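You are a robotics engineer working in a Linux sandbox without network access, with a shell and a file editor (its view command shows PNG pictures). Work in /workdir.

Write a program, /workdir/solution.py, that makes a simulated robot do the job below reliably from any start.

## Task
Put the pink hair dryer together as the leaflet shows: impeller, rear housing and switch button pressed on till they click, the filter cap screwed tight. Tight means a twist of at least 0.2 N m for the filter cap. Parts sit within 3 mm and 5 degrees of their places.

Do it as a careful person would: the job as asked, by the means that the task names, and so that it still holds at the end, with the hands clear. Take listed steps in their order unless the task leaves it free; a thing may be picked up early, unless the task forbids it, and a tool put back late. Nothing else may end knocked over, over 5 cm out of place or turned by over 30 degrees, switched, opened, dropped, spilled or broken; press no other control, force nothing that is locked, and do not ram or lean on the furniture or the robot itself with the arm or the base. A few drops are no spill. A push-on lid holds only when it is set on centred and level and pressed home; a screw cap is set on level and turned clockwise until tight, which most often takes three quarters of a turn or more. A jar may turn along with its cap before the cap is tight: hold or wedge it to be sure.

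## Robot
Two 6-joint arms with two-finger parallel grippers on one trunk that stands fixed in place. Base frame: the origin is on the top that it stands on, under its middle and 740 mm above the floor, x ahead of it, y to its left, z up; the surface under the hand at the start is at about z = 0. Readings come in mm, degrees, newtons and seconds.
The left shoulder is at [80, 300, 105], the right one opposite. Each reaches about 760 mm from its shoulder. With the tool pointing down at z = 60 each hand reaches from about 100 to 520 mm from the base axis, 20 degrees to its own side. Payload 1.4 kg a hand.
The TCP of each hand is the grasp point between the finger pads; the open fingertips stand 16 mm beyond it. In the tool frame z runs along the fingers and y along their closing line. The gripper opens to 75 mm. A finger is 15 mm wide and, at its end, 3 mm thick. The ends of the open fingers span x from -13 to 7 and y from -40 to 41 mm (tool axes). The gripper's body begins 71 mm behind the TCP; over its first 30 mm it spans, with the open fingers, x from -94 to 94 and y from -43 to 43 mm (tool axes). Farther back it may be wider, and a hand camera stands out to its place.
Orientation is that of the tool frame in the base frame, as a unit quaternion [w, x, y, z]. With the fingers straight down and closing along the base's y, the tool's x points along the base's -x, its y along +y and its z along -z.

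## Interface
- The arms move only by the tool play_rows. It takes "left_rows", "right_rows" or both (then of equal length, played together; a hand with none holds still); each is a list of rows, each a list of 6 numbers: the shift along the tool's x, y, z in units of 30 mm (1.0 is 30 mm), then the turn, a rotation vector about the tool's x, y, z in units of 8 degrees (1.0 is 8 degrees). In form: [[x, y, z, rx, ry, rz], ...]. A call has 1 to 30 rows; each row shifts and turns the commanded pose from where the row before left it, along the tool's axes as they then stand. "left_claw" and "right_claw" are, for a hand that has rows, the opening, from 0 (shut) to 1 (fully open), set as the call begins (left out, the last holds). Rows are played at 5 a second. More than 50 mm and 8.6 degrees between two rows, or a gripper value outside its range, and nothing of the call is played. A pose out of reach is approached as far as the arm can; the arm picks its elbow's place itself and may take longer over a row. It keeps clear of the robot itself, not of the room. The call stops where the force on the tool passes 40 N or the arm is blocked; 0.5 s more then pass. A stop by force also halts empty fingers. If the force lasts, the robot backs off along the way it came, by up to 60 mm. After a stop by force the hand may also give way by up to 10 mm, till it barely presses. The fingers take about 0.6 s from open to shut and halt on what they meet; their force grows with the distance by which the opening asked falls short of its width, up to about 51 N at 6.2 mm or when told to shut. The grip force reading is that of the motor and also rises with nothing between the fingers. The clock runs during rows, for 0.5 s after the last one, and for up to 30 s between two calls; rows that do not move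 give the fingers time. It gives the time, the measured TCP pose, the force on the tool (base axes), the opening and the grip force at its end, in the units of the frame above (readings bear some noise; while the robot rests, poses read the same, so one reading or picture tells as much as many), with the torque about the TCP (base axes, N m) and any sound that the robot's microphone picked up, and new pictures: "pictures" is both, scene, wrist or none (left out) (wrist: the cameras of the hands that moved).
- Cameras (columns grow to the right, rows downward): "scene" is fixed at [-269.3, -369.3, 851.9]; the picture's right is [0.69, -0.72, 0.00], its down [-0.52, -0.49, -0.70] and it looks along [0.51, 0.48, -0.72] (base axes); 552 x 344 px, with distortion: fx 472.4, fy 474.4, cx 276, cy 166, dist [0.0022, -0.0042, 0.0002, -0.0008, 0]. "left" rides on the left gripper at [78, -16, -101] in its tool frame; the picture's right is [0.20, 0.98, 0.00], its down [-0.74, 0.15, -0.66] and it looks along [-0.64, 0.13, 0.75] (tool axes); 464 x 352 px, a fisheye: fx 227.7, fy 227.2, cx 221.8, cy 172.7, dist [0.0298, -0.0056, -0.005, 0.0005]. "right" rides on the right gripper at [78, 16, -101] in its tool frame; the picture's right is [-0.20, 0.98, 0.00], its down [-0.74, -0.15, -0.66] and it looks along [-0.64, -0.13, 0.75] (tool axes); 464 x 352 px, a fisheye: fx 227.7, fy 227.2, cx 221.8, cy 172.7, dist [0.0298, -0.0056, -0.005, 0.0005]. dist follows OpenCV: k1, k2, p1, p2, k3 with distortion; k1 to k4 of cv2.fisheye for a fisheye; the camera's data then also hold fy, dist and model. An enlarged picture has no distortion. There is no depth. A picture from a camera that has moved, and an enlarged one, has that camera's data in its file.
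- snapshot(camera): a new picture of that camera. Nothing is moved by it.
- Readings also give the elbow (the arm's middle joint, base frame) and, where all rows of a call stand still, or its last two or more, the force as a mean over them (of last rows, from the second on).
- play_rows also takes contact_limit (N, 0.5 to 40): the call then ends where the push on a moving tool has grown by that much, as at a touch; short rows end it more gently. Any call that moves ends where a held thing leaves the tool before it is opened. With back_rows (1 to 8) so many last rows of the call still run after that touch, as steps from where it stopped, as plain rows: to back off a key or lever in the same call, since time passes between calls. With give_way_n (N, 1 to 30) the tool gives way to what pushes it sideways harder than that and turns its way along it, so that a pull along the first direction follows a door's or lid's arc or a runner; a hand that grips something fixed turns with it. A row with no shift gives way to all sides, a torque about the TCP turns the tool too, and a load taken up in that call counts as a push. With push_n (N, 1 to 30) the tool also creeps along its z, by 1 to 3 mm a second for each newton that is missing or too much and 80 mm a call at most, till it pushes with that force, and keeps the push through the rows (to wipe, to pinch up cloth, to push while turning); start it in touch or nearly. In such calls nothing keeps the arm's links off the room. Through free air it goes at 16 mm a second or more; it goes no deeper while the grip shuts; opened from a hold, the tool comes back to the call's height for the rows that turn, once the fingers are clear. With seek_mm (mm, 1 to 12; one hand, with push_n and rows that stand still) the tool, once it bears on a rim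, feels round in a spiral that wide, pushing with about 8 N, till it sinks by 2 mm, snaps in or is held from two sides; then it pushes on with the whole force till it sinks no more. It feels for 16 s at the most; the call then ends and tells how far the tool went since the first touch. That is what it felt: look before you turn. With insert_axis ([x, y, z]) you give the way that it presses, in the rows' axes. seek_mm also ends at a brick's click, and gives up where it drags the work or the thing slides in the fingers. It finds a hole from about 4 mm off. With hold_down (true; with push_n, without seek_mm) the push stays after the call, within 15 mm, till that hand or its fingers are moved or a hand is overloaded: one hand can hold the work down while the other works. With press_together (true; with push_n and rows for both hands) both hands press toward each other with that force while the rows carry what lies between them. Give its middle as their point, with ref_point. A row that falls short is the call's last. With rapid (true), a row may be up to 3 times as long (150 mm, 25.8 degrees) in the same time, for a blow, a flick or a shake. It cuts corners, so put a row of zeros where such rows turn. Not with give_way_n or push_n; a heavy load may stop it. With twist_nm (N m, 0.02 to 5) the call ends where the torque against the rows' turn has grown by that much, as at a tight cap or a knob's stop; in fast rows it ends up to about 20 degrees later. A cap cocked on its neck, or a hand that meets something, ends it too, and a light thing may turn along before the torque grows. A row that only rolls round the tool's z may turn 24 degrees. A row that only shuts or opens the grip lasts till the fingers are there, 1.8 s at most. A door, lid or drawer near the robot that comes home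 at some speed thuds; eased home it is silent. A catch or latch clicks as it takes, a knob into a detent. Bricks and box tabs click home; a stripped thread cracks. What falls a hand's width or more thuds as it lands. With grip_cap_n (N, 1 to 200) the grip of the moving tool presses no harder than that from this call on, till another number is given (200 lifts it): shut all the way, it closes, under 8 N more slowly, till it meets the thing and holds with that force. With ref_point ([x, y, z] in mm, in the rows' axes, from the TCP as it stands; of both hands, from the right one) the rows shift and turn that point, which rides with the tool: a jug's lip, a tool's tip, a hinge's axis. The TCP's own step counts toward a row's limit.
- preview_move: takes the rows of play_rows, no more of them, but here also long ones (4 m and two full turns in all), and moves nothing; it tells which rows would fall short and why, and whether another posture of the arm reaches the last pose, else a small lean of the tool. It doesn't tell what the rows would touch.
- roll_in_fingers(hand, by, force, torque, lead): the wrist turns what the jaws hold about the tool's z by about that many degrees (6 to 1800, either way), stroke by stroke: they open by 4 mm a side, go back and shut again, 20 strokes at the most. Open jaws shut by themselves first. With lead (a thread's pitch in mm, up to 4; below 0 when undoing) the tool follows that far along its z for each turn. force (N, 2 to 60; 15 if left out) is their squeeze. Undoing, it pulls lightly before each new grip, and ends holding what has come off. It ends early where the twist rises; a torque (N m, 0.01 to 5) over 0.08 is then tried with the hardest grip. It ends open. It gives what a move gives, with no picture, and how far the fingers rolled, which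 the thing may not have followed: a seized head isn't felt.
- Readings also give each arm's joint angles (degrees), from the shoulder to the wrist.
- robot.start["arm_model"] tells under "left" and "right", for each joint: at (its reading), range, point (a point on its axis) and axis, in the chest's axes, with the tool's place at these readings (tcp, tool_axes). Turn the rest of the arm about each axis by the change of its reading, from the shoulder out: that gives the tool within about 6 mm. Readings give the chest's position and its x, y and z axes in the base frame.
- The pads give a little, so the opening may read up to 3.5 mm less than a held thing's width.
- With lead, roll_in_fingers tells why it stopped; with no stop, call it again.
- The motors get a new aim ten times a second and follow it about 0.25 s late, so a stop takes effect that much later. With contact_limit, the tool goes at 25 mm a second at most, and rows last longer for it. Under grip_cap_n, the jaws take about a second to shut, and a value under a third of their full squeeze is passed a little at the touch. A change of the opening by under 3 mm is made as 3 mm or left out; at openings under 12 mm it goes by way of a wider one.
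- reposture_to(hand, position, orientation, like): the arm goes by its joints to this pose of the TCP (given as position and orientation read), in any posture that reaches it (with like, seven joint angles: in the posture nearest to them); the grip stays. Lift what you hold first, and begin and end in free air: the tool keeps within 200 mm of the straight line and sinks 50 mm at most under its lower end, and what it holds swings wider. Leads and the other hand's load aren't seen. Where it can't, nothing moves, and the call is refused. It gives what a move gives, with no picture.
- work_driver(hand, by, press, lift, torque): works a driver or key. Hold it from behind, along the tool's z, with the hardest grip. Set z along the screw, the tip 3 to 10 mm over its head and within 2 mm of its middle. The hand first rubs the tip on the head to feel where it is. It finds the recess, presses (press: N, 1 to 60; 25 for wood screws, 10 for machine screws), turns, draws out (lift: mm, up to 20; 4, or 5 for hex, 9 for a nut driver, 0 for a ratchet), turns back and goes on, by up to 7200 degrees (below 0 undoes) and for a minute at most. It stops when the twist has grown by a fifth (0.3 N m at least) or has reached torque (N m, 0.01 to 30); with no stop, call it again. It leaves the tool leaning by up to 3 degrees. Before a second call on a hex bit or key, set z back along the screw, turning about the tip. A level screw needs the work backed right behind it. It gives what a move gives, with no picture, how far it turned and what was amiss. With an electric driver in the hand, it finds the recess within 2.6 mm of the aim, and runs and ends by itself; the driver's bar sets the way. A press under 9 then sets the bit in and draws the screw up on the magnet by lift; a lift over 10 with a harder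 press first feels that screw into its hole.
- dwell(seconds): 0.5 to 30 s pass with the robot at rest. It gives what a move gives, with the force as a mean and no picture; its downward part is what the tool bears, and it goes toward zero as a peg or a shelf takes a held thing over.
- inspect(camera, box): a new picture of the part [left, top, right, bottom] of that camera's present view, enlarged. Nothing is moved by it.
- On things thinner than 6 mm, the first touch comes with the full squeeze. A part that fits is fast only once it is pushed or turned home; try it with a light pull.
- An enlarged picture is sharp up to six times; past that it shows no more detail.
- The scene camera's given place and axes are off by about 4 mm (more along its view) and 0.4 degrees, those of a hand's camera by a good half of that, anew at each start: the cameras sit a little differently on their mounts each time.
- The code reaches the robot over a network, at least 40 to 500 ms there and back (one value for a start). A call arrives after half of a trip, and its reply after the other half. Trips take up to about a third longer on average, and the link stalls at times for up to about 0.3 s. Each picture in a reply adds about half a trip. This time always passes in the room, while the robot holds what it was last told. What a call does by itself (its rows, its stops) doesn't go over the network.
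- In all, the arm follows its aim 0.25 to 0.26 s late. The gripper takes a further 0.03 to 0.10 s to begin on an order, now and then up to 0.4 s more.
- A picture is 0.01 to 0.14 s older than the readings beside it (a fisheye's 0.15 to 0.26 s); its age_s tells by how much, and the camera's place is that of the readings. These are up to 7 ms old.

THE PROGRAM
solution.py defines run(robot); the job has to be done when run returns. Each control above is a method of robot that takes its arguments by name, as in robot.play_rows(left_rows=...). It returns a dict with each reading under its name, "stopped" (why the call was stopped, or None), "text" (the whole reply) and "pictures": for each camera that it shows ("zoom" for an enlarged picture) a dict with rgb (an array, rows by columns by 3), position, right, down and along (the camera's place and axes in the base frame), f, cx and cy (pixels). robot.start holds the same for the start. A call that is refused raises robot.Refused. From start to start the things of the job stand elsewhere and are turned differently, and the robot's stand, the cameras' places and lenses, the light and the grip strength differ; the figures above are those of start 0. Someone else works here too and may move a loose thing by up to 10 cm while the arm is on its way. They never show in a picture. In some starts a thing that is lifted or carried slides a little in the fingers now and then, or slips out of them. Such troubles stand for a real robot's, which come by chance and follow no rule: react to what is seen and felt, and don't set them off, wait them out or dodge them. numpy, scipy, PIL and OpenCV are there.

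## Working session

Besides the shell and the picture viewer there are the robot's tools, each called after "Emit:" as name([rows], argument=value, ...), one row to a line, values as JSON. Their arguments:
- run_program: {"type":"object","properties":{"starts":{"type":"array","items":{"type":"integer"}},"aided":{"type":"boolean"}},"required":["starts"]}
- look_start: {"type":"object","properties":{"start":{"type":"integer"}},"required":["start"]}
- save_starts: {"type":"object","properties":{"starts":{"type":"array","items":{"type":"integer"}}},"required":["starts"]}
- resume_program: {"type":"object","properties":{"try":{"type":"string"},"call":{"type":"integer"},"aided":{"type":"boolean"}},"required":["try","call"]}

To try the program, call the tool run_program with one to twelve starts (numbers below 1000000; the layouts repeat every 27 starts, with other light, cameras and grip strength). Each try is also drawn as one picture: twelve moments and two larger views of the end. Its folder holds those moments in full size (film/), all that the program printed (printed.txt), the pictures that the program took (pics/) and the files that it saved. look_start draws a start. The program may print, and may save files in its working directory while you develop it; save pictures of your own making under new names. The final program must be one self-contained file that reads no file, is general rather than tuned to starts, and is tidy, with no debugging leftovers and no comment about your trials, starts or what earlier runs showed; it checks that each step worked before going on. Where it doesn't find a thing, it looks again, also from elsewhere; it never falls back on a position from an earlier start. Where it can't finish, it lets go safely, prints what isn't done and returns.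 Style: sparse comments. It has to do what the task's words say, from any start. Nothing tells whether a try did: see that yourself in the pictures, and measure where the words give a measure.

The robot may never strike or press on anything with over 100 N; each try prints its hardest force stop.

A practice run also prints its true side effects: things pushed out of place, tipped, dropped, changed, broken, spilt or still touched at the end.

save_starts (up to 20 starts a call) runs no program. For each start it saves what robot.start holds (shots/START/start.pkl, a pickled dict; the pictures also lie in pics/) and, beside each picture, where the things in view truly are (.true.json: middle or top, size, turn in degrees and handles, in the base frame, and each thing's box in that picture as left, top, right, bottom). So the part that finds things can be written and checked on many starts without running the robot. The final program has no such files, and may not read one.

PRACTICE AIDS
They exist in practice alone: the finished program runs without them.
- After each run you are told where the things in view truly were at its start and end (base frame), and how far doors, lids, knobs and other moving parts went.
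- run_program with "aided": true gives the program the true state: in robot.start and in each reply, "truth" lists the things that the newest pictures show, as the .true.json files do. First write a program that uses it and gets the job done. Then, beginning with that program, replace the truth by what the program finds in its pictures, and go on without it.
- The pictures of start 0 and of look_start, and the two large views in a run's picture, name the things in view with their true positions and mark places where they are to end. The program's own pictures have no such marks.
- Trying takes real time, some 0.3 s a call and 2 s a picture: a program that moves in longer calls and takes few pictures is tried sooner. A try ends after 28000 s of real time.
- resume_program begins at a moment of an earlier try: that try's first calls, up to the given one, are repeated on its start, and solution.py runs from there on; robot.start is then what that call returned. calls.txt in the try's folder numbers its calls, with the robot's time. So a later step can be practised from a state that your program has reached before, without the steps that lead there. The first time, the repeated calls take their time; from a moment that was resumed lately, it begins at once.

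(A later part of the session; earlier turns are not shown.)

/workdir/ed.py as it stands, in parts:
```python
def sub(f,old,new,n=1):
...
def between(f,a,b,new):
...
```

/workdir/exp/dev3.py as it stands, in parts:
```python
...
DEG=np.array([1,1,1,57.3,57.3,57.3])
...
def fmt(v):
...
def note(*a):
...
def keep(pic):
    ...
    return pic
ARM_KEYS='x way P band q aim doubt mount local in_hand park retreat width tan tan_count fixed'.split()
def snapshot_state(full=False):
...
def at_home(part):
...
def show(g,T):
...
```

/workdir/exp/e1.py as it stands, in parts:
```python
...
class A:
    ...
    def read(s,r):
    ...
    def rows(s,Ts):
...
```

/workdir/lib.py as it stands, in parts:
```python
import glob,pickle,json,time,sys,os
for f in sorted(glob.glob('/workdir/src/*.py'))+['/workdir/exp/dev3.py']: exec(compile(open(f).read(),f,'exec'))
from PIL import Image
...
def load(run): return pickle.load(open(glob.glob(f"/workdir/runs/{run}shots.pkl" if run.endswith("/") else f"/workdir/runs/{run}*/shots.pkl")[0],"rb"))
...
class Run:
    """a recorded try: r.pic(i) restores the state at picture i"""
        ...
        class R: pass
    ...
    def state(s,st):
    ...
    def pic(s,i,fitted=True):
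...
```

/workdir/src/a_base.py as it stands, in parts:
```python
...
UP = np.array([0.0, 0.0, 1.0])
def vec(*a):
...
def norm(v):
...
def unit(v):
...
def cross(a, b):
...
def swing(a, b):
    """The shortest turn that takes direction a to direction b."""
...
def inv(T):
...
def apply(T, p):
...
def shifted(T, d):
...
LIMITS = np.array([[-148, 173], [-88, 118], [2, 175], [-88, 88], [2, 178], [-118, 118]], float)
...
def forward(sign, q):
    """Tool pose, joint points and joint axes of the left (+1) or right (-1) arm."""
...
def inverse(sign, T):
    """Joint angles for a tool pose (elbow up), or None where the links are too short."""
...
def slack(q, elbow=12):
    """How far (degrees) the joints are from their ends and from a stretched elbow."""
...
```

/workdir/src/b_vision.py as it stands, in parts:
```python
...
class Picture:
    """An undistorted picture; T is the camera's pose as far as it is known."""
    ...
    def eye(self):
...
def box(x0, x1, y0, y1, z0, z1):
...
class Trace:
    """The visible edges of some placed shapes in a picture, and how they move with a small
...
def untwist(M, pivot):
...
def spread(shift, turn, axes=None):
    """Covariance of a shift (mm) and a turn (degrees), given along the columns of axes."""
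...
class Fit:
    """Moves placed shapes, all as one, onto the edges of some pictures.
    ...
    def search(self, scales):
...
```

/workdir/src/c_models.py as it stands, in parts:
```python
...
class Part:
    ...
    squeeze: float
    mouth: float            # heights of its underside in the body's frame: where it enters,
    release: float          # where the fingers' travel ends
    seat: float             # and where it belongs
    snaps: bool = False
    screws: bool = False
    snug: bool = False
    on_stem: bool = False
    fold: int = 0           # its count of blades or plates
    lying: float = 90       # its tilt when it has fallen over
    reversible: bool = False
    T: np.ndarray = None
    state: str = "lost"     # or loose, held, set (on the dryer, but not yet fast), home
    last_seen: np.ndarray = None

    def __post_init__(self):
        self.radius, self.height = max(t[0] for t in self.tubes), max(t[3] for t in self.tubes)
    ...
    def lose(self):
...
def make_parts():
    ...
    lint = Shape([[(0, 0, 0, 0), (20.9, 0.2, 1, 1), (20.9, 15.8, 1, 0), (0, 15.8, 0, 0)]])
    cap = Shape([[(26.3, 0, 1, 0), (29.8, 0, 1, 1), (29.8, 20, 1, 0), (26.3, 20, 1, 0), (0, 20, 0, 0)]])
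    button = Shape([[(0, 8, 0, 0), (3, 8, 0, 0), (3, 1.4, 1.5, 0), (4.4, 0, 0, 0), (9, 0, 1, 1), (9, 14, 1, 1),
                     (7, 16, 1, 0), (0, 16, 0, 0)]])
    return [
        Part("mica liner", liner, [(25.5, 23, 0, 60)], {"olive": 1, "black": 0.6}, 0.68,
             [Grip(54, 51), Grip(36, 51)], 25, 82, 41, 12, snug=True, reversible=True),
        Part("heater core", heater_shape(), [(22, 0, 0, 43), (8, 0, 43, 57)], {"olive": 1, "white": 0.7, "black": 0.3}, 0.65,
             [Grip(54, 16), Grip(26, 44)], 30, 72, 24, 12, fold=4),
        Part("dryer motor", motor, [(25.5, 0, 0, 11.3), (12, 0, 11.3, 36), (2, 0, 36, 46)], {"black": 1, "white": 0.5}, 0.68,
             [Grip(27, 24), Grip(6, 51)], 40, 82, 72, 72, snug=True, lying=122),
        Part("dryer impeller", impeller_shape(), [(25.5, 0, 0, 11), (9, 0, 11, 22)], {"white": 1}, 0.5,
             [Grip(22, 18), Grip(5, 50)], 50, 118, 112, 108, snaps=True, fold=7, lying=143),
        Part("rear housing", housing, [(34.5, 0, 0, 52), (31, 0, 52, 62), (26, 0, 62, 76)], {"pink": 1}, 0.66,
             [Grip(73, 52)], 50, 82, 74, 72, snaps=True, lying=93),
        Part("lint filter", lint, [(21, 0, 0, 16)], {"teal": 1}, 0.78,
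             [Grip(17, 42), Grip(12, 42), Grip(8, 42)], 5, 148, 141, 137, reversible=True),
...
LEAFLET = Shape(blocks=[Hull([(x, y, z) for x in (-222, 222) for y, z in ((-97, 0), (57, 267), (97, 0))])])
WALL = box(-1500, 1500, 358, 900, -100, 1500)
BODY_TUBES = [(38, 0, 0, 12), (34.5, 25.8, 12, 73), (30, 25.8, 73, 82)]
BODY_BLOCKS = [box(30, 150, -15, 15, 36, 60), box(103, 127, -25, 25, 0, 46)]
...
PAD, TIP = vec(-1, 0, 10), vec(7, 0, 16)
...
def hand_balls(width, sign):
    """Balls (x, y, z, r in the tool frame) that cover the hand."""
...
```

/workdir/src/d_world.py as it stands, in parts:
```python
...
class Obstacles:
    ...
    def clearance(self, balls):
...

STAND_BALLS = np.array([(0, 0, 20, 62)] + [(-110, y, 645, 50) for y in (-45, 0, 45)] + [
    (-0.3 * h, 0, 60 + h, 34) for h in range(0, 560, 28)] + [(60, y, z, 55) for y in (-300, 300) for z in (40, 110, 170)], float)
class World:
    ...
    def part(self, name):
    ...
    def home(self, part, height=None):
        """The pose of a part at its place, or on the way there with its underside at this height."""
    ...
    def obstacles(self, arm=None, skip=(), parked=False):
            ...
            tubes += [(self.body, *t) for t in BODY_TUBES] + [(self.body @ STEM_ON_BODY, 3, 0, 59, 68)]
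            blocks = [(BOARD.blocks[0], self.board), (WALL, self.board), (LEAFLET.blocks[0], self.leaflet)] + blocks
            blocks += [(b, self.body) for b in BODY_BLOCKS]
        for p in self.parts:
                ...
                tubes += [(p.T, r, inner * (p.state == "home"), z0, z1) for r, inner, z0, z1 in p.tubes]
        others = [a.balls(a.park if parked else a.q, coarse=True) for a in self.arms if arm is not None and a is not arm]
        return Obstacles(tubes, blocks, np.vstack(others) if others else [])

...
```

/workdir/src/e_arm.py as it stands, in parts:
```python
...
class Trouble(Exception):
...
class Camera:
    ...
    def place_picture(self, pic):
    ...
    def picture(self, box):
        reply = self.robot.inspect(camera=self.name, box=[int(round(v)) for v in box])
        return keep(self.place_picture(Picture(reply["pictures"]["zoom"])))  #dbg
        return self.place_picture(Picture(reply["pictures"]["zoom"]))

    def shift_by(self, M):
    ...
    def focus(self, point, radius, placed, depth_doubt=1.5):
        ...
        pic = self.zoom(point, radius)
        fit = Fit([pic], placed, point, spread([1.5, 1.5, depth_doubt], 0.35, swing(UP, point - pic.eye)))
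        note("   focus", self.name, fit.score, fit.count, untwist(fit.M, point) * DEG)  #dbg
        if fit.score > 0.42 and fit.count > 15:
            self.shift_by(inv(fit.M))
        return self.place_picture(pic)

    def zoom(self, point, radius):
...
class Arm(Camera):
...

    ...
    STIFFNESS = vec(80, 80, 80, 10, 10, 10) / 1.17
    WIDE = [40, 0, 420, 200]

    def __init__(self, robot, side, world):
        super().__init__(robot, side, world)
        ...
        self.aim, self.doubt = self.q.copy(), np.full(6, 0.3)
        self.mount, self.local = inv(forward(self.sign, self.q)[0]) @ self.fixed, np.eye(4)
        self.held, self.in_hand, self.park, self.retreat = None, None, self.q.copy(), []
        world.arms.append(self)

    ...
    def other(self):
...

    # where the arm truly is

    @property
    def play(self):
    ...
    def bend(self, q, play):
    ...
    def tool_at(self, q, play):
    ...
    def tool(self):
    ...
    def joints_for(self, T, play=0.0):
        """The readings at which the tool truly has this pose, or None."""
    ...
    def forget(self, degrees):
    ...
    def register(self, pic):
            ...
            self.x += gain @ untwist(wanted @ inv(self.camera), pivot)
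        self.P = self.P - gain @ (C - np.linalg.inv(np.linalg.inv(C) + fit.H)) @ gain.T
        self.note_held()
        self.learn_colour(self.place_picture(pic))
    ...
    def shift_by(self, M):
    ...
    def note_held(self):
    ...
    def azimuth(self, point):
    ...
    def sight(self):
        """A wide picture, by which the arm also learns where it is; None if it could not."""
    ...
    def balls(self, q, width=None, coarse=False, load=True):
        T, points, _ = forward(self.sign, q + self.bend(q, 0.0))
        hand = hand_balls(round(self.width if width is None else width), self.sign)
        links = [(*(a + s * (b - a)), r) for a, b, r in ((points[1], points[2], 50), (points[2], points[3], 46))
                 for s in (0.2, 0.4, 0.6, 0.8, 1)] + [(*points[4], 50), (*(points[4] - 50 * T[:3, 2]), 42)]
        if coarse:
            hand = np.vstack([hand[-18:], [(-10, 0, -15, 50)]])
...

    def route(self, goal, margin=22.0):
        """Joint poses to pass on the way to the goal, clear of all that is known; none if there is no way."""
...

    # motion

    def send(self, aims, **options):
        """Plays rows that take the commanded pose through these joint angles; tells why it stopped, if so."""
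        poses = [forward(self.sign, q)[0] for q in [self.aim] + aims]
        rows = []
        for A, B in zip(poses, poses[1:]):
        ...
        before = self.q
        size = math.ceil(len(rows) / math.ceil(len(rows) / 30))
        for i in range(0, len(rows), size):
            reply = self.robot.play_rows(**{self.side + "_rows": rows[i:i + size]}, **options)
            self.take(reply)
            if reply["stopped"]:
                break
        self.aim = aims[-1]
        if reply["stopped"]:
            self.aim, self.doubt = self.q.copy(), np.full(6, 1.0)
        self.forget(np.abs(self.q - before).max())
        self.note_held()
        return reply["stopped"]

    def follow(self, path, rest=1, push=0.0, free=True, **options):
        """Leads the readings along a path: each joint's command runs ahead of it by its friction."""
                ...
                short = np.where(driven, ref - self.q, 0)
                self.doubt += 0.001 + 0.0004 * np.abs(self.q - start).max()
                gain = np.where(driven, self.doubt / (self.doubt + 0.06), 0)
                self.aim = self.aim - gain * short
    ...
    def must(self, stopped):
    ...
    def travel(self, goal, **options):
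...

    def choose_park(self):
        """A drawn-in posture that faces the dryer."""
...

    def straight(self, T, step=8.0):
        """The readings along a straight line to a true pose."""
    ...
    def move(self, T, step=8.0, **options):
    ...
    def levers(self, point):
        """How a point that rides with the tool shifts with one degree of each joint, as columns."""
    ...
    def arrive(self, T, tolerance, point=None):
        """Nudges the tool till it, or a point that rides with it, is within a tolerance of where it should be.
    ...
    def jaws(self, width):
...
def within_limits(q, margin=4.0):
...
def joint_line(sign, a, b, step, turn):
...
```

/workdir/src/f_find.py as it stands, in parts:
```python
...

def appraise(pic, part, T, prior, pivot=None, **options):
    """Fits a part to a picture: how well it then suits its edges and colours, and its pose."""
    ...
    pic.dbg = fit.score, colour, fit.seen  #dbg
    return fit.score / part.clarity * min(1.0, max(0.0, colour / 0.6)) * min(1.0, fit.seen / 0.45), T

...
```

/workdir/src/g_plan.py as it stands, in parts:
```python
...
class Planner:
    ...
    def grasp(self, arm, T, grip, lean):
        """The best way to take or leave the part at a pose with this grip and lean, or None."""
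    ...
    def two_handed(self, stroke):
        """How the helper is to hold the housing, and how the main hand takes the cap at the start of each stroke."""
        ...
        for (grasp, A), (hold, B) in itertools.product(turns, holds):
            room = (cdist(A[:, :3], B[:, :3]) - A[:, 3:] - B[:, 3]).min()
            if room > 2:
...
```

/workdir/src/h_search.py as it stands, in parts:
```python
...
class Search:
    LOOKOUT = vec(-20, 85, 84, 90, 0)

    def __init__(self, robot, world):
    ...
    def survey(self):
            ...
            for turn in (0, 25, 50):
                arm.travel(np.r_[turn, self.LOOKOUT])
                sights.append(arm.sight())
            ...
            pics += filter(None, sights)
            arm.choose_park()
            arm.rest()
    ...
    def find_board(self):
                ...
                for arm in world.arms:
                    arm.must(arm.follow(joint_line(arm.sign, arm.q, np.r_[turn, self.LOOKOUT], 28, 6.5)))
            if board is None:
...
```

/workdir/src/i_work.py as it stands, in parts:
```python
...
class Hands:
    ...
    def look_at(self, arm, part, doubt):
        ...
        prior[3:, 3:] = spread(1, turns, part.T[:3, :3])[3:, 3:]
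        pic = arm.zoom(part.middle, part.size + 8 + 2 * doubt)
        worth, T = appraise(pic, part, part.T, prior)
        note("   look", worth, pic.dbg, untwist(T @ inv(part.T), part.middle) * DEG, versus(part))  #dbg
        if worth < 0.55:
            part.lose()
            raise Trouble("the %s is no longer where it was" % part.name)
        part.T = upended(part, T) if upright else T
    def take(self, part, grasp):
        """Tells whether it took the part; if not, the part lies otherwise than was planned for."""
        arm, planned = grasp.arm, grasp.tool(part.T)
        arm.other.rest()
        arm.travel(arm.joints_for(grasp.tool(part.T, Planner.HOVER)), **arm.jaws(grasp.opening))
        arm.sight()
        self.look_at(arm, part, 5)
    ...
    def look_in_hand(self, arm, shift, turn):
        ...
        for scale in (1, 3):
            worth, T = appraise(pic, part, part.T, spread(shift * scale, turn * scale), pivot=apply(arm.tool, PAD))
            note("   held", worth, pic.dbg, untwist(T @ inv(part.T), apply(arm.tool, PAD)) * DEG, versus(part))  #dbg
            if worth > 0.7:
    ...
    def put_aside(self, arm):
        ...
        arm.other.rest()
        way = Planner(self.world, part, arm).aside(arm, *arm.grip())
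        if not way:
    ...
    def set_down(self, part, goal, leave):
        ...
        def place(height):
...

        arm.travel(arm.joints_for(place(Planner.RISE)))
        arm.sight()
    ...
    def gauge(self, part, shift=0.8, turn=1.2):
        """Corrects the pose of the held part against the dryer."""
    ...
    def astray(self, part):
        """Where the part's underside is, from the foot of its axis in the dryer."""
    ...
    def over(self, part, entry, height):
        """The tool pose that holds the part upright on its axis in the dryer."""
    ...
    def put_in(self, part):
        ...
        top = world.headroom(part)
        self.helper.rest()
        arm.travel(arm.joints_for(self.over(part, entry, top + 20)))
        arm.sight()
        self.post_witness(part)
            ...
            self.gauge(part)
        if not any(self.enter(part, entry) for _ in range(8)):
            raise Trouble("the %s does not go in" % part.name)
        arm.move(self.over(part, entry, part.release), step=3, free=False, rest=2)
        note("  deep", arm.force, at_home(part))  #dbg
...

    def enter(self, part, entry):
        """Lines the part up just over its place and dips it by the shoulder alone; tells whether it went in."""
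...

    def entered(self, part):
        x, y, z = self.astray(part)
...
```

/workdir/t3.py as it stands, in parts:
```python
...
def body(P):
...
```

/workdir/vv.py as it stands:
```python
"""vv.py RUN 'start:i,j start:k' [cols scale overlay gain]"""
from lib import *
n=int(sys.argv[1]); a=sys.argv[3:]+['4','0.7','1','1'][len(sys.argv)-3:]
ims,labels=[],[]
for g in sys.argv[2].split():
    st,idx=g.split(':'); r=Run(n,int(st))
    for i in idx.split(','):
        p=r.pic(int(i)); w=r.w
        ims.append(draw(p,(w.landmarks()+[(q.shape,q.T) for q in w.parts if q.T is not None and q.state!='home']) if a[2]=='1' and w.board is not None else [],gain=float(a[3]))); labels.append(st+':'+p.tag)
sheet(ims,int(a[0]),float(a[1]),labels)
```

View /workdir/view/a.png

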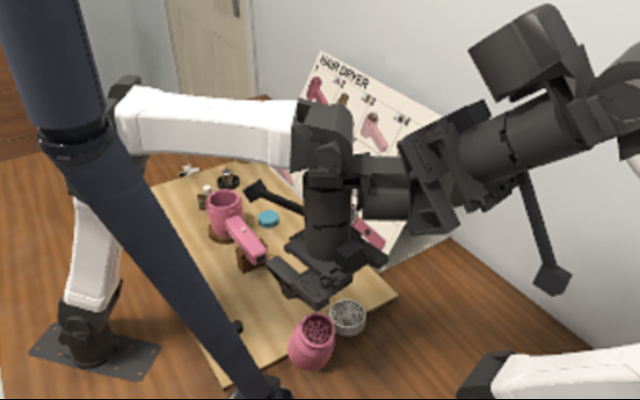

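```bash
cd /workdir
cat > t.py <<'EOF'
import re,glob,collections,numpy as np
D=collections.defaultdict(list)
for f in glob.glob('runs/019_*/log.txt')+glob.glob('runs/016_*/log.txt'):
    for l in open(f):
        m=re.search(r'FETCH (\w+ \w+)',l)
        if m: n=m[1]
        m=re.search(r' look \S+ \((\S+) (\S+) (\S+)\).*err \[(.*)\]',l)
        if m: D[n].append([float(m[i]) for i in(1,2,3)]+[np.linalg.norm([float(x) for x in m[4].split()])])
np.set_printoptions(precision=2,suppress=True)
for n,v in D.items():
    v=np.array(v); ok=v[:,3]<12
    print(n,ok.sum(),'edge',np.percentile(v[ok,0],[0,10,50]),'col',np.percentile(v[ok,1],[0,10,50]),'seen',np.percentile(v[ok,2],[0,10,50]),'absent',v[~ok,:3].tolist())
EOF
python t.py; cat runs/019_*/log.txt runs/016_*/log.txt | grep " found " | awk '{a[$5]=a[$5]" "$6} END{for(k in a)print k,a[k]}' | cut -c1-200; for f in runs/019_*/log.txt; do grep -m1 checkpoint $f; done | tr '\n' ' '
```

```text
mica liner 48 edge [0.51 0.62 0.69] col [0.48 0.57 0.85] seen [0.68 0.74 0.88] absent [[0.09, 0.01, 0.9], [0.7, 0.86, 0.91], [0.79, 0.86, 0.91]]
heater core 42 edge [0.54 0.59 0.65] col [0.26 0.53 0.63] seen [0.65 0.79 0.89] absent []
dryer motor 61 edge [0.6  0.68 0.71] col [0.15 0.35 0.62] seen [0.23 0.3  0.87] absent [[0.0, 0.0, 0.0]]
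dryer impeller 36 edge [0.34 0.4  0.45] col [0.51 0.69 0.86] seen [0.79 0.83 0.88] absent []
rear housing 36 edge [0.62 0.64 0.69] col [0.92 0.94 0.96] seen [0.74 0.75 0.77] absent [[0.69, 0.94, 0.78]]
lint filter 42 edge [0.56 0.58 0.64] col [0.9  0.94 0.97] seen [0.64 0.79 0.89] absent []
filter cap 33 edge [0.66 0.67 0.73] col [0.39 0.56 0.78] seen [0.53 0.64 0.8 ] absent [[0.15, 0.16, 0.9]]
switch button 33 edge [0.71 0.72 0.75] col [0.87 0.9  0.94] seen [0.68 0.72 0.86] absent []
core  0.96 1.12 1.13 1.12 1.13 1.12 1.11 1.14 1.08 0.99 0.68 1.01 0.87 1.08
cap  1.01 0.93 1.02 1.01 0.91 1.04 0.69 0.81 1.03 1.00 0.99 0.96 0.91 0.85 0.91 0.96
liner  0.93 1.01 0.71 0.81 0.83 0.85 0.86 0.80 0.84 0.83 0.82 0.83 0.85 1.08 1.03 1.05 0.98 0.92 1.10 0.98 1.06 0.88 0.91 1.03 1.05
motor  1.04 1.07 0.90 0.98 0.96 1.07 1.03 1.02 0.88 0.99 0.99 0.98 0.98 0.98 0.97 0.97 0.97 0.97 0.96 1.11 0.82 1.04 1.03 1.03
filter  0.87 0.88 0.87 0.92 0.84 0.86 0.86 0.84 0.88 0.82 0.90 0.79 0.89 0.85 0.82 0.83
button  0.93 0.96 0.99 0.98 0.88 0.92 0.93 0.95 0.91 1.02 0.92 0.98 1.05 0.99
impeller  1.03 1.00 0.97 0.90 1.07 0.98 1.10 1.08 1.12 0.95 0.99 0.91 1.12
housing  0.97 1.01 0.83 1.01 1.07 1.04 1.02 1.16 1.09 1.10 1.05 0.94 1.03 1.04
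c38 p27 -- checkpoint t=22 cpu=11 real=74 c41 p30 -- checkpoint t=27 cpu=10 real=81 c51 p39 -- checkpoint t=53 cpu=16 real=100 c38 p27 -- checkpoint t=26 cpu=8 real=73 c51 p39 -- checkpoint t=52 cpu=19 real=120 c36 p25 -- checkpoint t=25 cpu=8 real=72 c59 p45 -- checkpoint t=52 cpu=15 real=107 c127 p99 -- checkpoint t=178 cpu=96 real=358 c39 p28 -- checkpoint t=24 cpu=11 real=82 c61 p46 -- checkpoint t=67 cpu=32 real=160 c54 p43 -- checkpoint t=22 cpu=23 real=120 
```

```bash
cd /workdir && cat > t.py <<'EOF'
from lib import *
G=[]
for st in (0,1,3,5,8,13):
    r=Run(19,st); fs=sorted(glob.glob(f'runs/019_start{st}/pics/*_zoom.json'),key=lambda f:int(os.path.basename(f).split('_')[0]))
    if st==0: print(len(fs),len(r.S),open(fs[-1]).read())
    nom={a.name:a.mount for a in r.w.arms}
    for i,(f,d) in enumerate(zip(fs,r.S)):
        if d['cam']=='scene': continue
        j=json.load(open(f)); k=0 if d['cam']=='left' else 1
        T=forward(1-2*k,d['state']['arms'][k]['q'])[0]@nom[d['cam']]
        g=norm(T[:3,3]-j['position']); G.append(g)
        if g>0.8 and i<300: print(st,i,d['tag'][-30:],vec(*j['position'])-T[:3,3])
print(len(G),np.percentile(G,[50,90,95,99,100]))
EOF
python t.py | tail -40
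```

```text
1 52 gauge views focus zoom [ 1.19  0.06 -0.37]
1 86 gauge views focus zoom [ 0.42  0.39 -0.6 ]
3 42 on_dryer views focus zoom [0.32 0.85 0.18]
3 44 advance fetch take sight [ 0.59  0.37 -0.45]
3 45 fetch take look_at zoom [ 0.69  0.37 -0.45]
3 47 fetch take look_at zoom [ 0.86 -0.06  0.07]
3 86 on_dryer views focus zoom [0.13 0.55 0.84]
3 89 fetch take look_at zoom [0.4  0.63 0.5 ]
3 98 fetch take look_at zoom [ 0.81 -0.12 -0.27]
3 102 gauge views focus zoom [0.73 0.4  0.07]
3 116 fetch take look_at zoom [ 0.42  1.19 -0.67]
3 132 on_dryer views focus zoom [ 0.04  0.83 -0.16]
3 154 advance fetch take sight [ 0.74  0.28 -0.43]
3 155 fetch take look_at zoom [ 1.04  0.38 -0.33]
3 166 gauge views focus zoom [ 0.47  0.18 -0.95]
3 217 free put_aside set_down zoom [0.68 0.45 0.19]
3 235 advance find examine sight [ 0.17 -0.86 -0.12]
3 236 find examine close_ups zoom [ 0.17 -0.96 -0.22]
3 239 advance find comb sight [ 0.2   0.63 -0.46]
3 240 attempt advance find comb [ 0.2   0.73 -0.56]
3 241 comb examine close_ups zoom [ 0.2   0.73 -0.56]
3 243 comb examine close_ups zoom [ 0.2   0.73 -0.56]
3 245 comb examine close_ups zoom [ 0.2   0.73 -0.56]
5 66 comb examine close_ups zoom [ 0.14 -0.75 -0.43]
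5 68 comb examine close_ups zoom [ 0.14 -0.85 -0.43]
5 70 comb examine close_ups zoom [ 0.14 -0.85 -0.43]
5 72 comb examine close_ups zoom [ 0.14 -0.85 -0.43]
5 244 fetch take look_at zoom [-0.68 -0.4  -0.13]
5 271 seat tighten focus zoom [ 0.55  0.63 -0.07]
5 284 seat tighten focus zoom [ 0.95 -0.7   0.05]
8 3 work survey find_fingers zoom [ 0.47  0.35 -0.75]
8 44 advance fetch take sight [ 0.49  0.39 -0.83]
8 45 fetch take look_at zoom [ 0.59  0.49 -0.93]
8 225 seat tighten focus zoom [ 0.44 -0.95  0.17]
13 33 attempt advance put_in sight [-0.58  0.59 -0.78]
13 34 gauge views focus zoom [-0.48  0.49 -0.78]
13 46 fetch take look_at zoom [ 0.11  0.02 -2.33]
13 165 seat tighten focus zoom [ 0.14 -0.33 -0.97]
13 184 fetch take look_in_hand zoom [-0.26  0.44  0.94]
1670 [ 0.4   0.74  0.96  2.25 20.32]
```

```bash
cd /workdir && cat runs/019_start0/pics/$(ls runs/019_start0/pics | grep zoom.json | tail -1); cat > t.py <<'EOF'
from lib import *
for st in (0,1,3,5,8,13):
    G=[[],[]]
    r=Run(19,st); fs=sorted(glob.glob(f'runs/019_start{st}/pics/*_zoom.json'),key=lambda f:int(os.path.basename(f).split('_')[0]))
    nom={a.name:a.mount for a in r.w.arms}
    for i,(f,d) in enumerate(zip(fs[:200],r.S)):
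        if d['cam']=='scene': continue
        j=json.load(open(f)); k=0 if d['cam']=='left' else 1
        j['rgb']=np.zeros((2,2,3))
        q=inverse(1-2*k,Picture(j).read@inv(nom[d['cam']]))
        G[k].append(q-d['state']['arms'][k]['q'])
    g=np.array(max(G,key=len)); print(st,np.median(g,0),g.std(0)); 
print(g[20:32]); print(r.d['start']['left_joint angles'],r.d['start']['left_position'],r.d['start']['left_orientation'],r.d['start']['pictures']['left']['right'])
EOF
python t.py | tail -40
```

```text
{"position": [62.2, 278.9, 328.8], "right": [0.4619, 0.8742, -0.1498], "down": [0.1092, 0.1115, 0.9878], "along": [0.8801, -0.4727, -0.0439], "f": 132.5, "cx": 179.7, "cy": 283.9, "age_s": 0.165}0 [ 0.12  0.05  0.01 -0.05  0.06  0.09] [0.06 0.08 0.11 0.08 0.06 0.08]
1 [ 0.07 -0.    0.02 -0.01  0.1   0.05] [0.06 0.06 0.07 0.09 0.09 0.11]
3 [-0.11  0.01 -0.   -0.   -0.11 -0.09] [0.08 0.05 0.06 0.09 0.08 0.08]
5 [-0.    0.   -0.03  0.01 -0.02  0.05] [0.07 0.04 0.06 0.08 0.09 0.06]
8 [ 0.01  0.03 -0.02  0.07 -0.04  0.  ] [0.13 0.06 0.06 0.05 0.2  0.15]
13 [ 0.01 -0.02  0.02  0.01  0.02 -0.03] [0.07 0.05 0.07 0.08 0.08 0.08]
[[ 0.04 -0.03  0.05  0.07  0.06 -0.01]
 [ 0.02 -0.02  0.02 -0.   -0.03  0.04]
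 [ 0.04 -0.03  0.02 -0.01 -0.03  0.06]
 [ 0.06  0.39  0.09 -0.03  0.2  -0.04]
 [ 0.03 -0.02 -0.02 -0.01  0.07 -0.04]
 [ 0.01 -0.02 -0.01  0.09 -0.01 -0.04]
 [ 0.05 -0.03  0.01  0.01  0.05  0.04]
 [ 0.05 -0.07  0.1  -0.05  0.05  0.05]
 [-0.02 -0.06  0.06 -0.11  0.04  0.  ]
 [-0.03 -0.02  0.02  0.02  0.01 -0.09]
 [ 0.03  0.04 -0.08  0.09  0.02 -0.05]
 [ 0.02 -0.07  0.06  0.02  0.03 -0.09]]
[0.8, 25.2, 0.0, 75.9, 79.4, 89.1, 0.9] [398.3, 292.3, 115.8] [-0.004, -0.002, 1.0, -0.008] [-0.21  0.98 -0.01]
```

```bash
cd /workdir && python - <<'EOF'
from ed import *
f='e_arm.py'
sub(f,'''        fit = Fit([pic], placed, point, spread([1.5, 1.5, depth_doubt], 0.35, swing(UP, point - pic.eye)))
        note("   focus", self.name, fit.score, fit.count, untwist(fit.M, point) * DEG)  #dbg
        if fit.score > 0.42 and fit.count > 15:
            self.shift_by(inv(fit.M))
        return self.place_picture(pic)
''','''        for scale, need in ((1, 0.38), (16, 0.48)):
            fit = Fit([pic], placed, point, scale * spread([1.5, 1.5, depth_doubt], 0.35, swing(UP, point - pic.eye)))
            note("   focus", self.name, fit.score, fit.count, untwist(fit.M, point) * DEG)  #dbg
            if fit.score > need and fit.count > 15:
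                self.shift_by(inv(fit.M))
                break
        return self.place_picture(pic)
''')
sub(f,'''        self.mount, self.local = inv(forward(self.sign, self.q)[0]) @ self.fixed, np.eye(4)
        self.held, self.in_hand, self.park, self.retreat = None, None, self.q.copy(), []
''','''        self.mount = self.given_mount = inv(forward(self.sign, self.q)[0]) @ self.fixed
        self.local, self.held, self.in_hand, self.parks, self.retreat = np.eye(4), None, None, [self.q.copy()], []
''')
sub(f,'''        reply = self.robot.inspect(camera=self.name, box=[int(round(v)) for v in box])
        return keep(self.place_picture(Picture(reply["pictures"]["zoom"])))  #dbg
        return self.place_picture(Picture(reply["pictures"]["zoom"]))
''','''        pic = Picture(self.robot.inspect(camera=self.name, box=[int(round(v)) for v in box])["pictures"]["zoom"])
        self.read_pose(pic.read)
        return keep(self.place_picture(pic))  #dbg
        return self.place_picture(pic)

    def read_pose(self, T):
        """The fixed camera has nothing to learn from the pose given with a picture."""
''')
sub(f,'''    # where the arm truly is
''','''    def read_pose(self, T):
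        q = inverse(self.sign, T @ inv(self.given_mount))
        if q is not None and np.abs(q - self.q).max() < 3:
            self.q = q
            self.note_held()

    # where the arm truly is
''')
sub(f,'''        self.P = self.P - gain @ (C - np.linalg.inv(np.linalg.inv(C) + fit.H)) @ gain.T
''','''        keep = np.eye(36) - gain @ J
        P = keep @ self.P @ keep.T + gain @ np.linalg.inv(np.linalg.inv(C) + fit.H) @ gain.T
        self.P = (P + P.T) / 2
''')
between(f,'        T, points, _ = forward(self.sign, q + self.bend(q, 0.0))\n        hand =','        if coarse:','''        T, (_, shoulder, elbow, wrist, knuckle, _), axes = forward(self.sign, q + self.bend(q, 0.0))
        hand = hand_balls(round(self.width if width is None else width), self.sign)
        heel = elbow + 55 * unit(cross(wrist - elbow, axes[1]))
        links = [(*(a + s * (b - a)), 46 + 12 * s * s) for a, b in ((shoulder, elbow), (wrist, heel)) for s in (0.2, 0.4, 0.6, 0.8, 1)]
        links += [(*wrist, 48), (*knuckle, 46), (*(knuckle + 62 * self.sign * axes[4]), 42)]
''')
between(f,'    def route(self, goal','    # motion','''    def route(self, goal):
        """Joint poses to pass on the way to the goal, clear of all that is known; none if there is no way."""
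        things = self.world.obstacles(self)
        start = self.q
        ends = [things.clearance(self.balls(q)) for q in (start, goal)]

        def clear(stops, margin):
            path = [q for a, b in zip(stops, stops[1:]) for q in joint_line(self.sign, a, b, 18, 5)]
            tips = [forward(self.sign, q)[0][:3, 3] for q in [start] + path]
            for q, tip in zip(path, tips[1:]):
                need = min(end - 2 + margin * norm(tip - near) / 220 for end, near in zip(ends, (tips[0], tips[-1])))
                if things.clearance(self.balls(q)) < min(margin, need):
                    return False
            return True

        def raised(q, by, back=0):
            T = forward(self.sign, q)[0]
            up = inverse(self.sign, shifted(T, UP * by - back * T[:3, 2]))
            return up if slack(up) > 3 else within_limits(q - by / 60 * vec(0, 6, 5, 0, 0, 0))

        middle = (start + goal) / 2
        vias = [[]] + [v for by in ((40, 0), (90, 0), (40, 70), (160, 0), (100, 100)) for v in (
            [raised(middle, *by)], [raised(start, *by)], [raised(goal, *by)], [raised(start, *by), raised(goal, *by)])]
        for posture, by in itertools.product(self.DRAWN_IN, (0, 40, 100)):
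            vias.append([raised(start, by), np.r_[start[0], posture], np.r_[goal[0], posture], raised(goal, by)])
        for margin, via in itertools.product((22, 9), vias):
            if clear([start] + via + [goal], margin):
                return via + [goal]
        return []

''')
sub(f,'''    WIDE = [40, 0, 420, 200]
''','''    WIDE = [40, 0, 420, 200]
    DRAWN_IN = [vec(back, elbow, 84, 90, 0) for back, elbow in ((-40, 88), (-25, 78), (-10, 66), (5, 55))]
''')
sub(f,'''        size = math.ceil(len(rows) / math.ceil(len(rows) / 30))
        for i in range(0, len(rows), size):
            reply = self.robot.play_rows(**{self.side + "_rows": rows[i:i + size]}, **options)
            self.take(reply)
            if reply["stopped"]:
                break
        self.aim = aims[-1]
        if reply["stopped"]:
            self.aim, self.doubt = self.q.copy(), np.full(6, 1.0)
        self.forget(np.abs(self.q - before).max())
        self.note_held()
        return reply["stopped"]
''','''        size = math.ceil(len(rows) / math.ceil(len(rows) / 30))
        self.aim, stopped = aims[-1], None
        for i in range(0, len(rows), size):
            self.take(self.robot.play_rows(**{self.side + "_rows": rows[i:i + size]}, **options))
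            stopped = self.reply["stopped"] or next((s for s in self.reply["text"].splitlines() if "out of reach" in s), None)
            if stopped:
                self.aim, self.doubt = self.q.copy(), np.full(6, 1.0)
                break
        self.forget(np.abs(self.q - before).max())
        self.note_held()
        return stopped
''')
sub(f,'''        poses = [forward(self.sign, q)[0] for q in [self.aim] + aims]
''','''        aims = [np.clip(q, *LIMITS.T) for q in aims]
        poses = [forward(self.sign, q)[0] for q in [self.aim] + aims]
''')
sub(f,'''                self.doubt += 0.001 + 0.0004 * np.abs(self.q - start).max()
''','''                self.doubt += 0.001 + 0.0004 * np.abs(self.q - start).max() + 0.3 * (np.abs(short) > self.band)
                if np.abs(short).max() > 0.9: note("    short", short, self.band)  #dbg
''')
between(f,'    def choose_park(self):','    def straight(','''    def drawn_in(self, turn, postures=DRAWN_IN):
        """The first of some postures that has room at this turn of the base, or else the one with the most."""
        things = self.world.obstacles()
        return max((np.r_[turn + more, p] for more in (0, -12, 12) for p in postures),
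                   key=lambda q: min(25.0, things.clearance(self.balls(q))))

    def choose_parks(self):
        """Postures to wait in: facing the dryer, and turned more and more away from the other arm."""
        things, facing = self.world.obstacles(), -self.sign * self.azimuth(self.world.body[:3, 3])
        first, *others = (self.drawn_in(facing - turn) for turn in (0, 25, 50))
        self.parks = [first] + [q for q in others if q[0] > -20 and things.clearance(self.balls(q)) > 20]

    def rest(self, *others_postures):
        """Draws the arm in, out of the way of where the other arm is going."""
        def room(q):
            return min([60.0] + [ball_gap(self.balls(q, coarse=True), self.other.balls(p)) for p in others_postures if p is not None])

        park = max(self.parks, key=room)
        if np.abs(self.q - park).max() > 3:
            self.travel(park)
            self.sight()

    def reach(self, T, **options):
        """Travels to a pose of the tool, once the other arm has made room."""
        goal = self.joints_for(T)
        self.other.rest(self.q, goal)
        self.travel(goal, **options)

''')
f='d_world.py'
sub(f,'a.park if parked','a.parks[-1] if parked')
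sub(f,'''STAND_BALLS =''','''def ball_gap(A, B):
    return float((cdist(A[:, :3], B[:, :3]) - A[:, 3:] - B[:, 3]).min())


STAND_BALLS =''')
sub(f,'(WALL, self.board), (LEAFLET.blocks[0], self.leaflet)] + blocks\n            blocks += [(b, self.body) for b in BODY_BLOCKS]','(LEAFLET.blocks[0], self.leaflet)] + blocks\n            blocks += [(b, self.board) for b in WALL] + [(b, self.body) for b in BODY_BLOCKS]')
f='c_models.py'
sub(f,'WALL = box(-1500, 1500, 358, 900, -100, 1500)','WALL = [box(-1500, 1500, 358, 900, -100, 1500), box(-1500, 1500, 342, 900, 150, 1500)]     # and what hangs on it')
sub(f,'''    fold: int = 0 ''','''    hue: float = 0.6        # the share of its outline that should show its paint
    fold: int = 0 ''')
sub(f,'30, 72, 24, 12, fold=4)','30, 72, 24, 12, hue=0.45, fold=4)')
f='g_plan.py'
sub(f,'room = (cdist(A[:, :3], B[:, :3]) - A[:, 3:] - B[:, 3]).min()','room = ball_gap(A, B)')
f='h_search.py'
sub(f,'''    LOOKOUT = vec(-20, 85, 84, 90, 0)
''','''    LOOKOUTS = [vec(back, elbow, 84, 90, 0) for back, elbow in ((-20, 85), (-5, 70), (10, 55))]
''')
sub(f,'arm.travel(np.r_[turn, self.LOOKOUT])','arm.travel(arm.drawn_in(turn, self.LOOKOUTS))')
sub(f,'arm.choose_park()','arm.choose_parks()')
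sub(f,'np.r_[turn, self.LOOKOUT], 28, 6.5','np.r_[turn, self.LOOKOUTS[turn > 0]], 28, 6.5')
f='f_find.py'
sub(f,'def appraise(pic, part, T, prior, pivot=None, **options):','def appraise(pic, part, T, prior, pivot=None, strict=1.0, **options):')
sub(f,'min(1.0, max(0.0, colour / 0.6)) * min(1.0, fit.seen / 0.45), T','min(1.0, max(0.0, colour / (strict * part.hue))) * min(1.0, fit.seen / (strict * 0.45)), T')
f='i_work.py'
sub(f,'''        pic = arm.zoom(part.middle, part.size + 8 + 2 * doubt)
        worth, T = appraise(pic, part, part.T, prior)
''','''        pic = arm.zoom(part.middle, part.size + 8 + 2 * doubt)
        expected = Trace(pic, [(part.shape, part.T)], part.middle)
        if expected.w.sum() < 0.3 * expected.possible:
            return
        worth, T = appraise(pic, part, part.T, prior, strict=0.5)
''')
sub(f,'if worth < 0.55:\n            part.lose()','if worth < 0.52:\n            part.lose()')
sub(f,'''        arm.other.rest()
        arm.travel(arm.joints_for(grasp.tool(part.T, Planner.HOVER)), **arm.jaws(grasp.opening))
''','''        arm.reach(grasp.tool(part.T, Planner.HOVER), **arm.jaws(grasp.opening))
''')
sub(f,'pivot=apply(arm.tool, PAD))\n            note("   held"','apply(arm.tool, PAD), 0.7)\n            note("   held"')
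sub(f,'''        arm.other.rest()
        way = Planner''','''        way = Planner''')
sub(f,'arm.travel(arm.joints_for(place(Planner.RISE)))','arm.reach(place(Planner.RISE))')
sub(f,'''        self.helper.rest()
        arm.travel(arm.joints_for(self.over(part, entry, top + 20)))
''','''        arm.reach(self.over(part, entry, top + 20))
        self.helper.rest(arm.q)
''')
sub(f,'''        if not any(self.enter(part, entry) for _ in range(8)):
            raise Trouble("the %s does not go in" % part.name)
''','''        self.enter(part, entry)
''')
between(f,'    def enter(self, part, entry):','    def entered(','''    def line_up(self, part, entry, dip):
        """Brings the part to where a dip of the shoulder will take it into its place."""
        arm, tolerance = self.main, 0.5 if part.snug else 0.75

        def ready():
            return arm.tool_at(arm.straight(self.over(part, entry, part.mouth - 1), 99)[-1] - 4 * dip, arm.play)

        arm.move(ready(), step=4, free=False)
        for _ in range(3):
            arm.arrive(ready(), tolerance, part.T[:3, 3])
            self.gauge(part)
            if self.entered(part) or norm((ready() @ inv(arm.tool) @ part.T - part.T)[:2, 3]) < tolerance and part.tilt < 1.8:
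                return

    def enter(self, part, entry):
        arm = self.main
        dip = np.eye(6)[1] / -arm.levers(part.T[:3, 3])[2, 1]
        dipped = None
        for _ in range(8):
            self.line_up(part, entry, dip)
            if dipped is not None and self.entered(part):       # it had caught after all, and has raised the dryer
                arm.must(arm.follow(joint_line(arm.sign, arm.q, dipped, 2, 1), rest=3, free=False))
            elif not self.entered(part):
                depth = self.astray(part)[2] - part.mouth + 5
                arm.must(arm.follow([arm.q + dip * depth * share for share in (0.25, 0.5, 0.75, 1)], rest=3, free=False))
            note("  peck", arm.force, at_home(part))  #dbg
            for _ in range(2):
                self.gauge(part, 1, 2)
                if self.entered(part) or "snap" in self.world.heard:
                    return
            dipped = arm.q
        raise Trouble("the %s does not go in" % part.name)

''')
sub('exp/dev3.py',"in_hand park retreat","in_hand parks retreat")
EOF
cat > t.py <<'EOF'
from lib import *
r=Run(20,5); p=r.pic(106); w=r.w; L,R=w.arms
for a in w.arms: a.x[:]=0; a.local=np.eye(4)
qr=vec(61.1,-40,88,84.4,92.2,1.7)
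for ql in (vec(79.4,19.9,73.1,85.3,90,-41.4),vec(79.3,20,77.6,81.2,89.6,-41.5),vec(79.7,19,82.9,77.1,89.3,-40.8)):
    print(ball_gap(L.balls(ql),R.balls(qr)),ball_gap(L.balls(ql),R.balls(qr,coarse=True)))
for st in (0,1,2,3,4,5,6,7,8,11,13):
    r=Run(19,st); r.state(r.points[0][1]); w=r.w
    for a in w.arms:
        a.choose_parks(); print(st,a.side,[fmt(q[:2].round()) for q in a.parks],[round(w.obstacles().clearance(a.balls(q))) for q in a.parks],[fmt(a.drawn_in(t,Search.LOOKOUTS)[:2]) for t in (0,25,50)])
    for p in w.parts[:6]: p.state='home'; p.T=w.home(p)
    cap=w.parts[6]; cap.T=w.home(cap)
    h,g=Planner(w,cap,r.job.hands.main).two_handed(30); print('    ',show(h,w.body),show(g,cap.T))
EOF
python t.py
```

```text
2.1838184571365162 -21.805729328165427
1.459550527809938 -18.06442851831582
6.939626850241439 -7.22392926645675
0 left ['[36.0 -40.0]', '[11.0 -40.0]', '[-14.0 -40.0]'] [52, 52, 53] ['[0.00 -20.0]', '[25.0 -20.0]', '[50.0 -20.0]']
0 right ['[63.0 -40.0]', '[38.0 -40.0]', '[13.0 -40.0]'] [52, 53, 53] ['[0.00 -20.0]', '[25.0 -20.0]', '[50.0 -20.0]']
     right h100 lean80 world80 az61 open75 cost5.2 left h14 lean30 world30 az-10 open75 cost1.3
1 left ['[61.0 -40.0]', '[36.0 -40.0]', '[11.0 -40.0]'] [42, 52, 29] ['[12.0 -20.0]', '[25.0 -20.0]', '[50.0 -20.0]']
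1 right ['[30.0 -40.0]', '[5.00 -40.0]'] [52, 52] ['[0.00 -20.0]', '[25.0 -20.0]', '[50.0 -20.0]']
     left h100 lean80 world80 az-41 open75 cost2.6 right h14 lean35 world35 az41 open75 cost1.4
2 left ['[21.0 -40.0]', '[-4.00 -40.0]'] [52, 52] ['[0.00 -20.0]', '[25.0 -20.0]', '[50.0 -20.0]']
2 right ['[52.0 -40.0]', '[27.0 -40.0]', '[2.00 -40.0]'] [52, 52, 53] ['[0.00 -20.0]', '[25.0 -20.0]', '[50.0 -20.0]']
     right h100 lean80 world80 az61 open75 cost4.6 left h14 lean35 world35 az-30 open75 cost2.3
3 left ['[36.0 -10.0]', '[11.0 -40.0]', '[-14.0 -40.0]'] [39, 37, 32] ['[0.00 -20.0]', '[25.0 -20.0]', '[50.0 -5.00]']
3 right ['[51.0 -40.0]', '[26.0 -40.0]', '[1.00 -40.0]'] [53, 53, 54] ['[0.00 -20.0]', '[25.0 -20.0]', '[50.0 -20.0]']
     right h100 lean80 world80 az51 open75 cost4.4 left h14 lean30 world30 az-30 open75 cost1.6
4 left ['[55.0 -40.0]', '[30.0 -40.0]', '[5.00 -40.0]'] [53, 53, 52] ['[12.0 -20.0]', '[25.0 -20.0]', '[50.0 -20.0]']
4 right ['[36.0 -40.0]', '[11.0 -40.0]', '[-14.0 -40.0]'] [51, 51, 51] ['[0.00 -20.0]', '[25.0 -20.0]', '[50.0 -20.0]']
     left h100 lean80 world80 az-41 open75 cost2.8 right h14 lean35 world35 az41 open75 cost1.4
5 left ['[17.0 -40.0]', '[-8.00 -40.0]'] [52, 52] ['[0.00 -20.0]', '[25.0 -20.0]', '[50.0 -20.0]']
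5 right ['[59.0 -40.0]', '[34.0 -40.0]', '[9.00 -40.0]'] [52, 52, 52] ['[12.0 -20.0]', '[25.0 -20.0]', '[50.0 -20.0]']
     right h100 lean80 world80 az51 open75 cost3.0 left h14 lean30 world30 az-41 open75 cost3.1
6 left ['[22.0 -40.0]', '[-3.00 -40.0]'] [52, 52] ['[0.00 -20.0]', '[25.0 -20.0]', '[50.0 -20.0]']
6 right ['[54.0 -40.0]', '[29.0 -40.0]', '[4.00 -40.0]'] [53, 53, 53] ['[12.0 -20.0]', '[25.0 -20.0]', '[50.0 -20.0]']
     right h100 lean80 world80 az41 open75 cost2.3 left h14 lean35 world35 az-31 open75 cost1.9
7 left ['[60.0 -40.0]', '[35.0 -40.0]', '[10.0 -40.0]'] [53, 54, 36] ['[12.0 -20.0]', '[25.0 -20.0]', '[50.0 -20.0]']
7 right ['[29.0 -40.0]', '[4.00 -40.0]'] [54, 54] ['[0.00 -20.0]', '[25.0 -20.0]', '[50.0 -20.0]']
     left h100 lean80 world80 az-41 open75 cost2.7 right h14 lean35 world35 az41 open75 cost1.6
8 left ['[56.0 -40.0]', '[31.0 -40.0]', '[6.00 -40.0]'] [54, 54, 55] ['[12.0 -20.0]', '[25.0 -20.0]', '[50.0 -20.0]']
8 right ['[34.0 -40.0]', '[9.00 -40.0]', '[-16.0 -40.0]'] [52, 52, 53] ['[0.00 -20.0]', '[25.0 -20.0]', '[50.0 -20.0]']
     left h100 lean80 world80 az-41 open75 cost2.7 right h14 lean35 world35 az41 open75 cost1.4
11 left ['[20.0 -40.0]', '[-5.00 -40.0]'] [52, 53] ['[0.00 -20.0]', '[25.0 -20.0]', '[50.0 -20.0]']
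11 right ['[57.0 -40.0]', '[32.0 -40.0]', '[7.00 -40.0]'] [51, 52, 53] ['[12.0 -20.0]', '[25.0 -20.0]', '[50.0 -20.0]']
     right h100 lean80 world80 az51 open75 cost2.9 left h14 lean30 world30 az-41 open75 cost3.2
13 left ['[23.0 -40.0]', '[-2.00 -40.0]'] [52, 52] ['[0.00 -20.0]', '[25.0 -20.0]', '[50.0 -20.0]']
13 right ['[51.0 -40.0]', '[26.0 -40.0]', '[1.00 -40.0]'] [52, 52, 52] ['[0.00 -20.0]', '[25.0 -20.0]', '[50.0 -20.0]']
     right h100 lean80 world80 az61 open75 cost4.5 left h14 lean35 world35 az-30 open75 cost1.9
```

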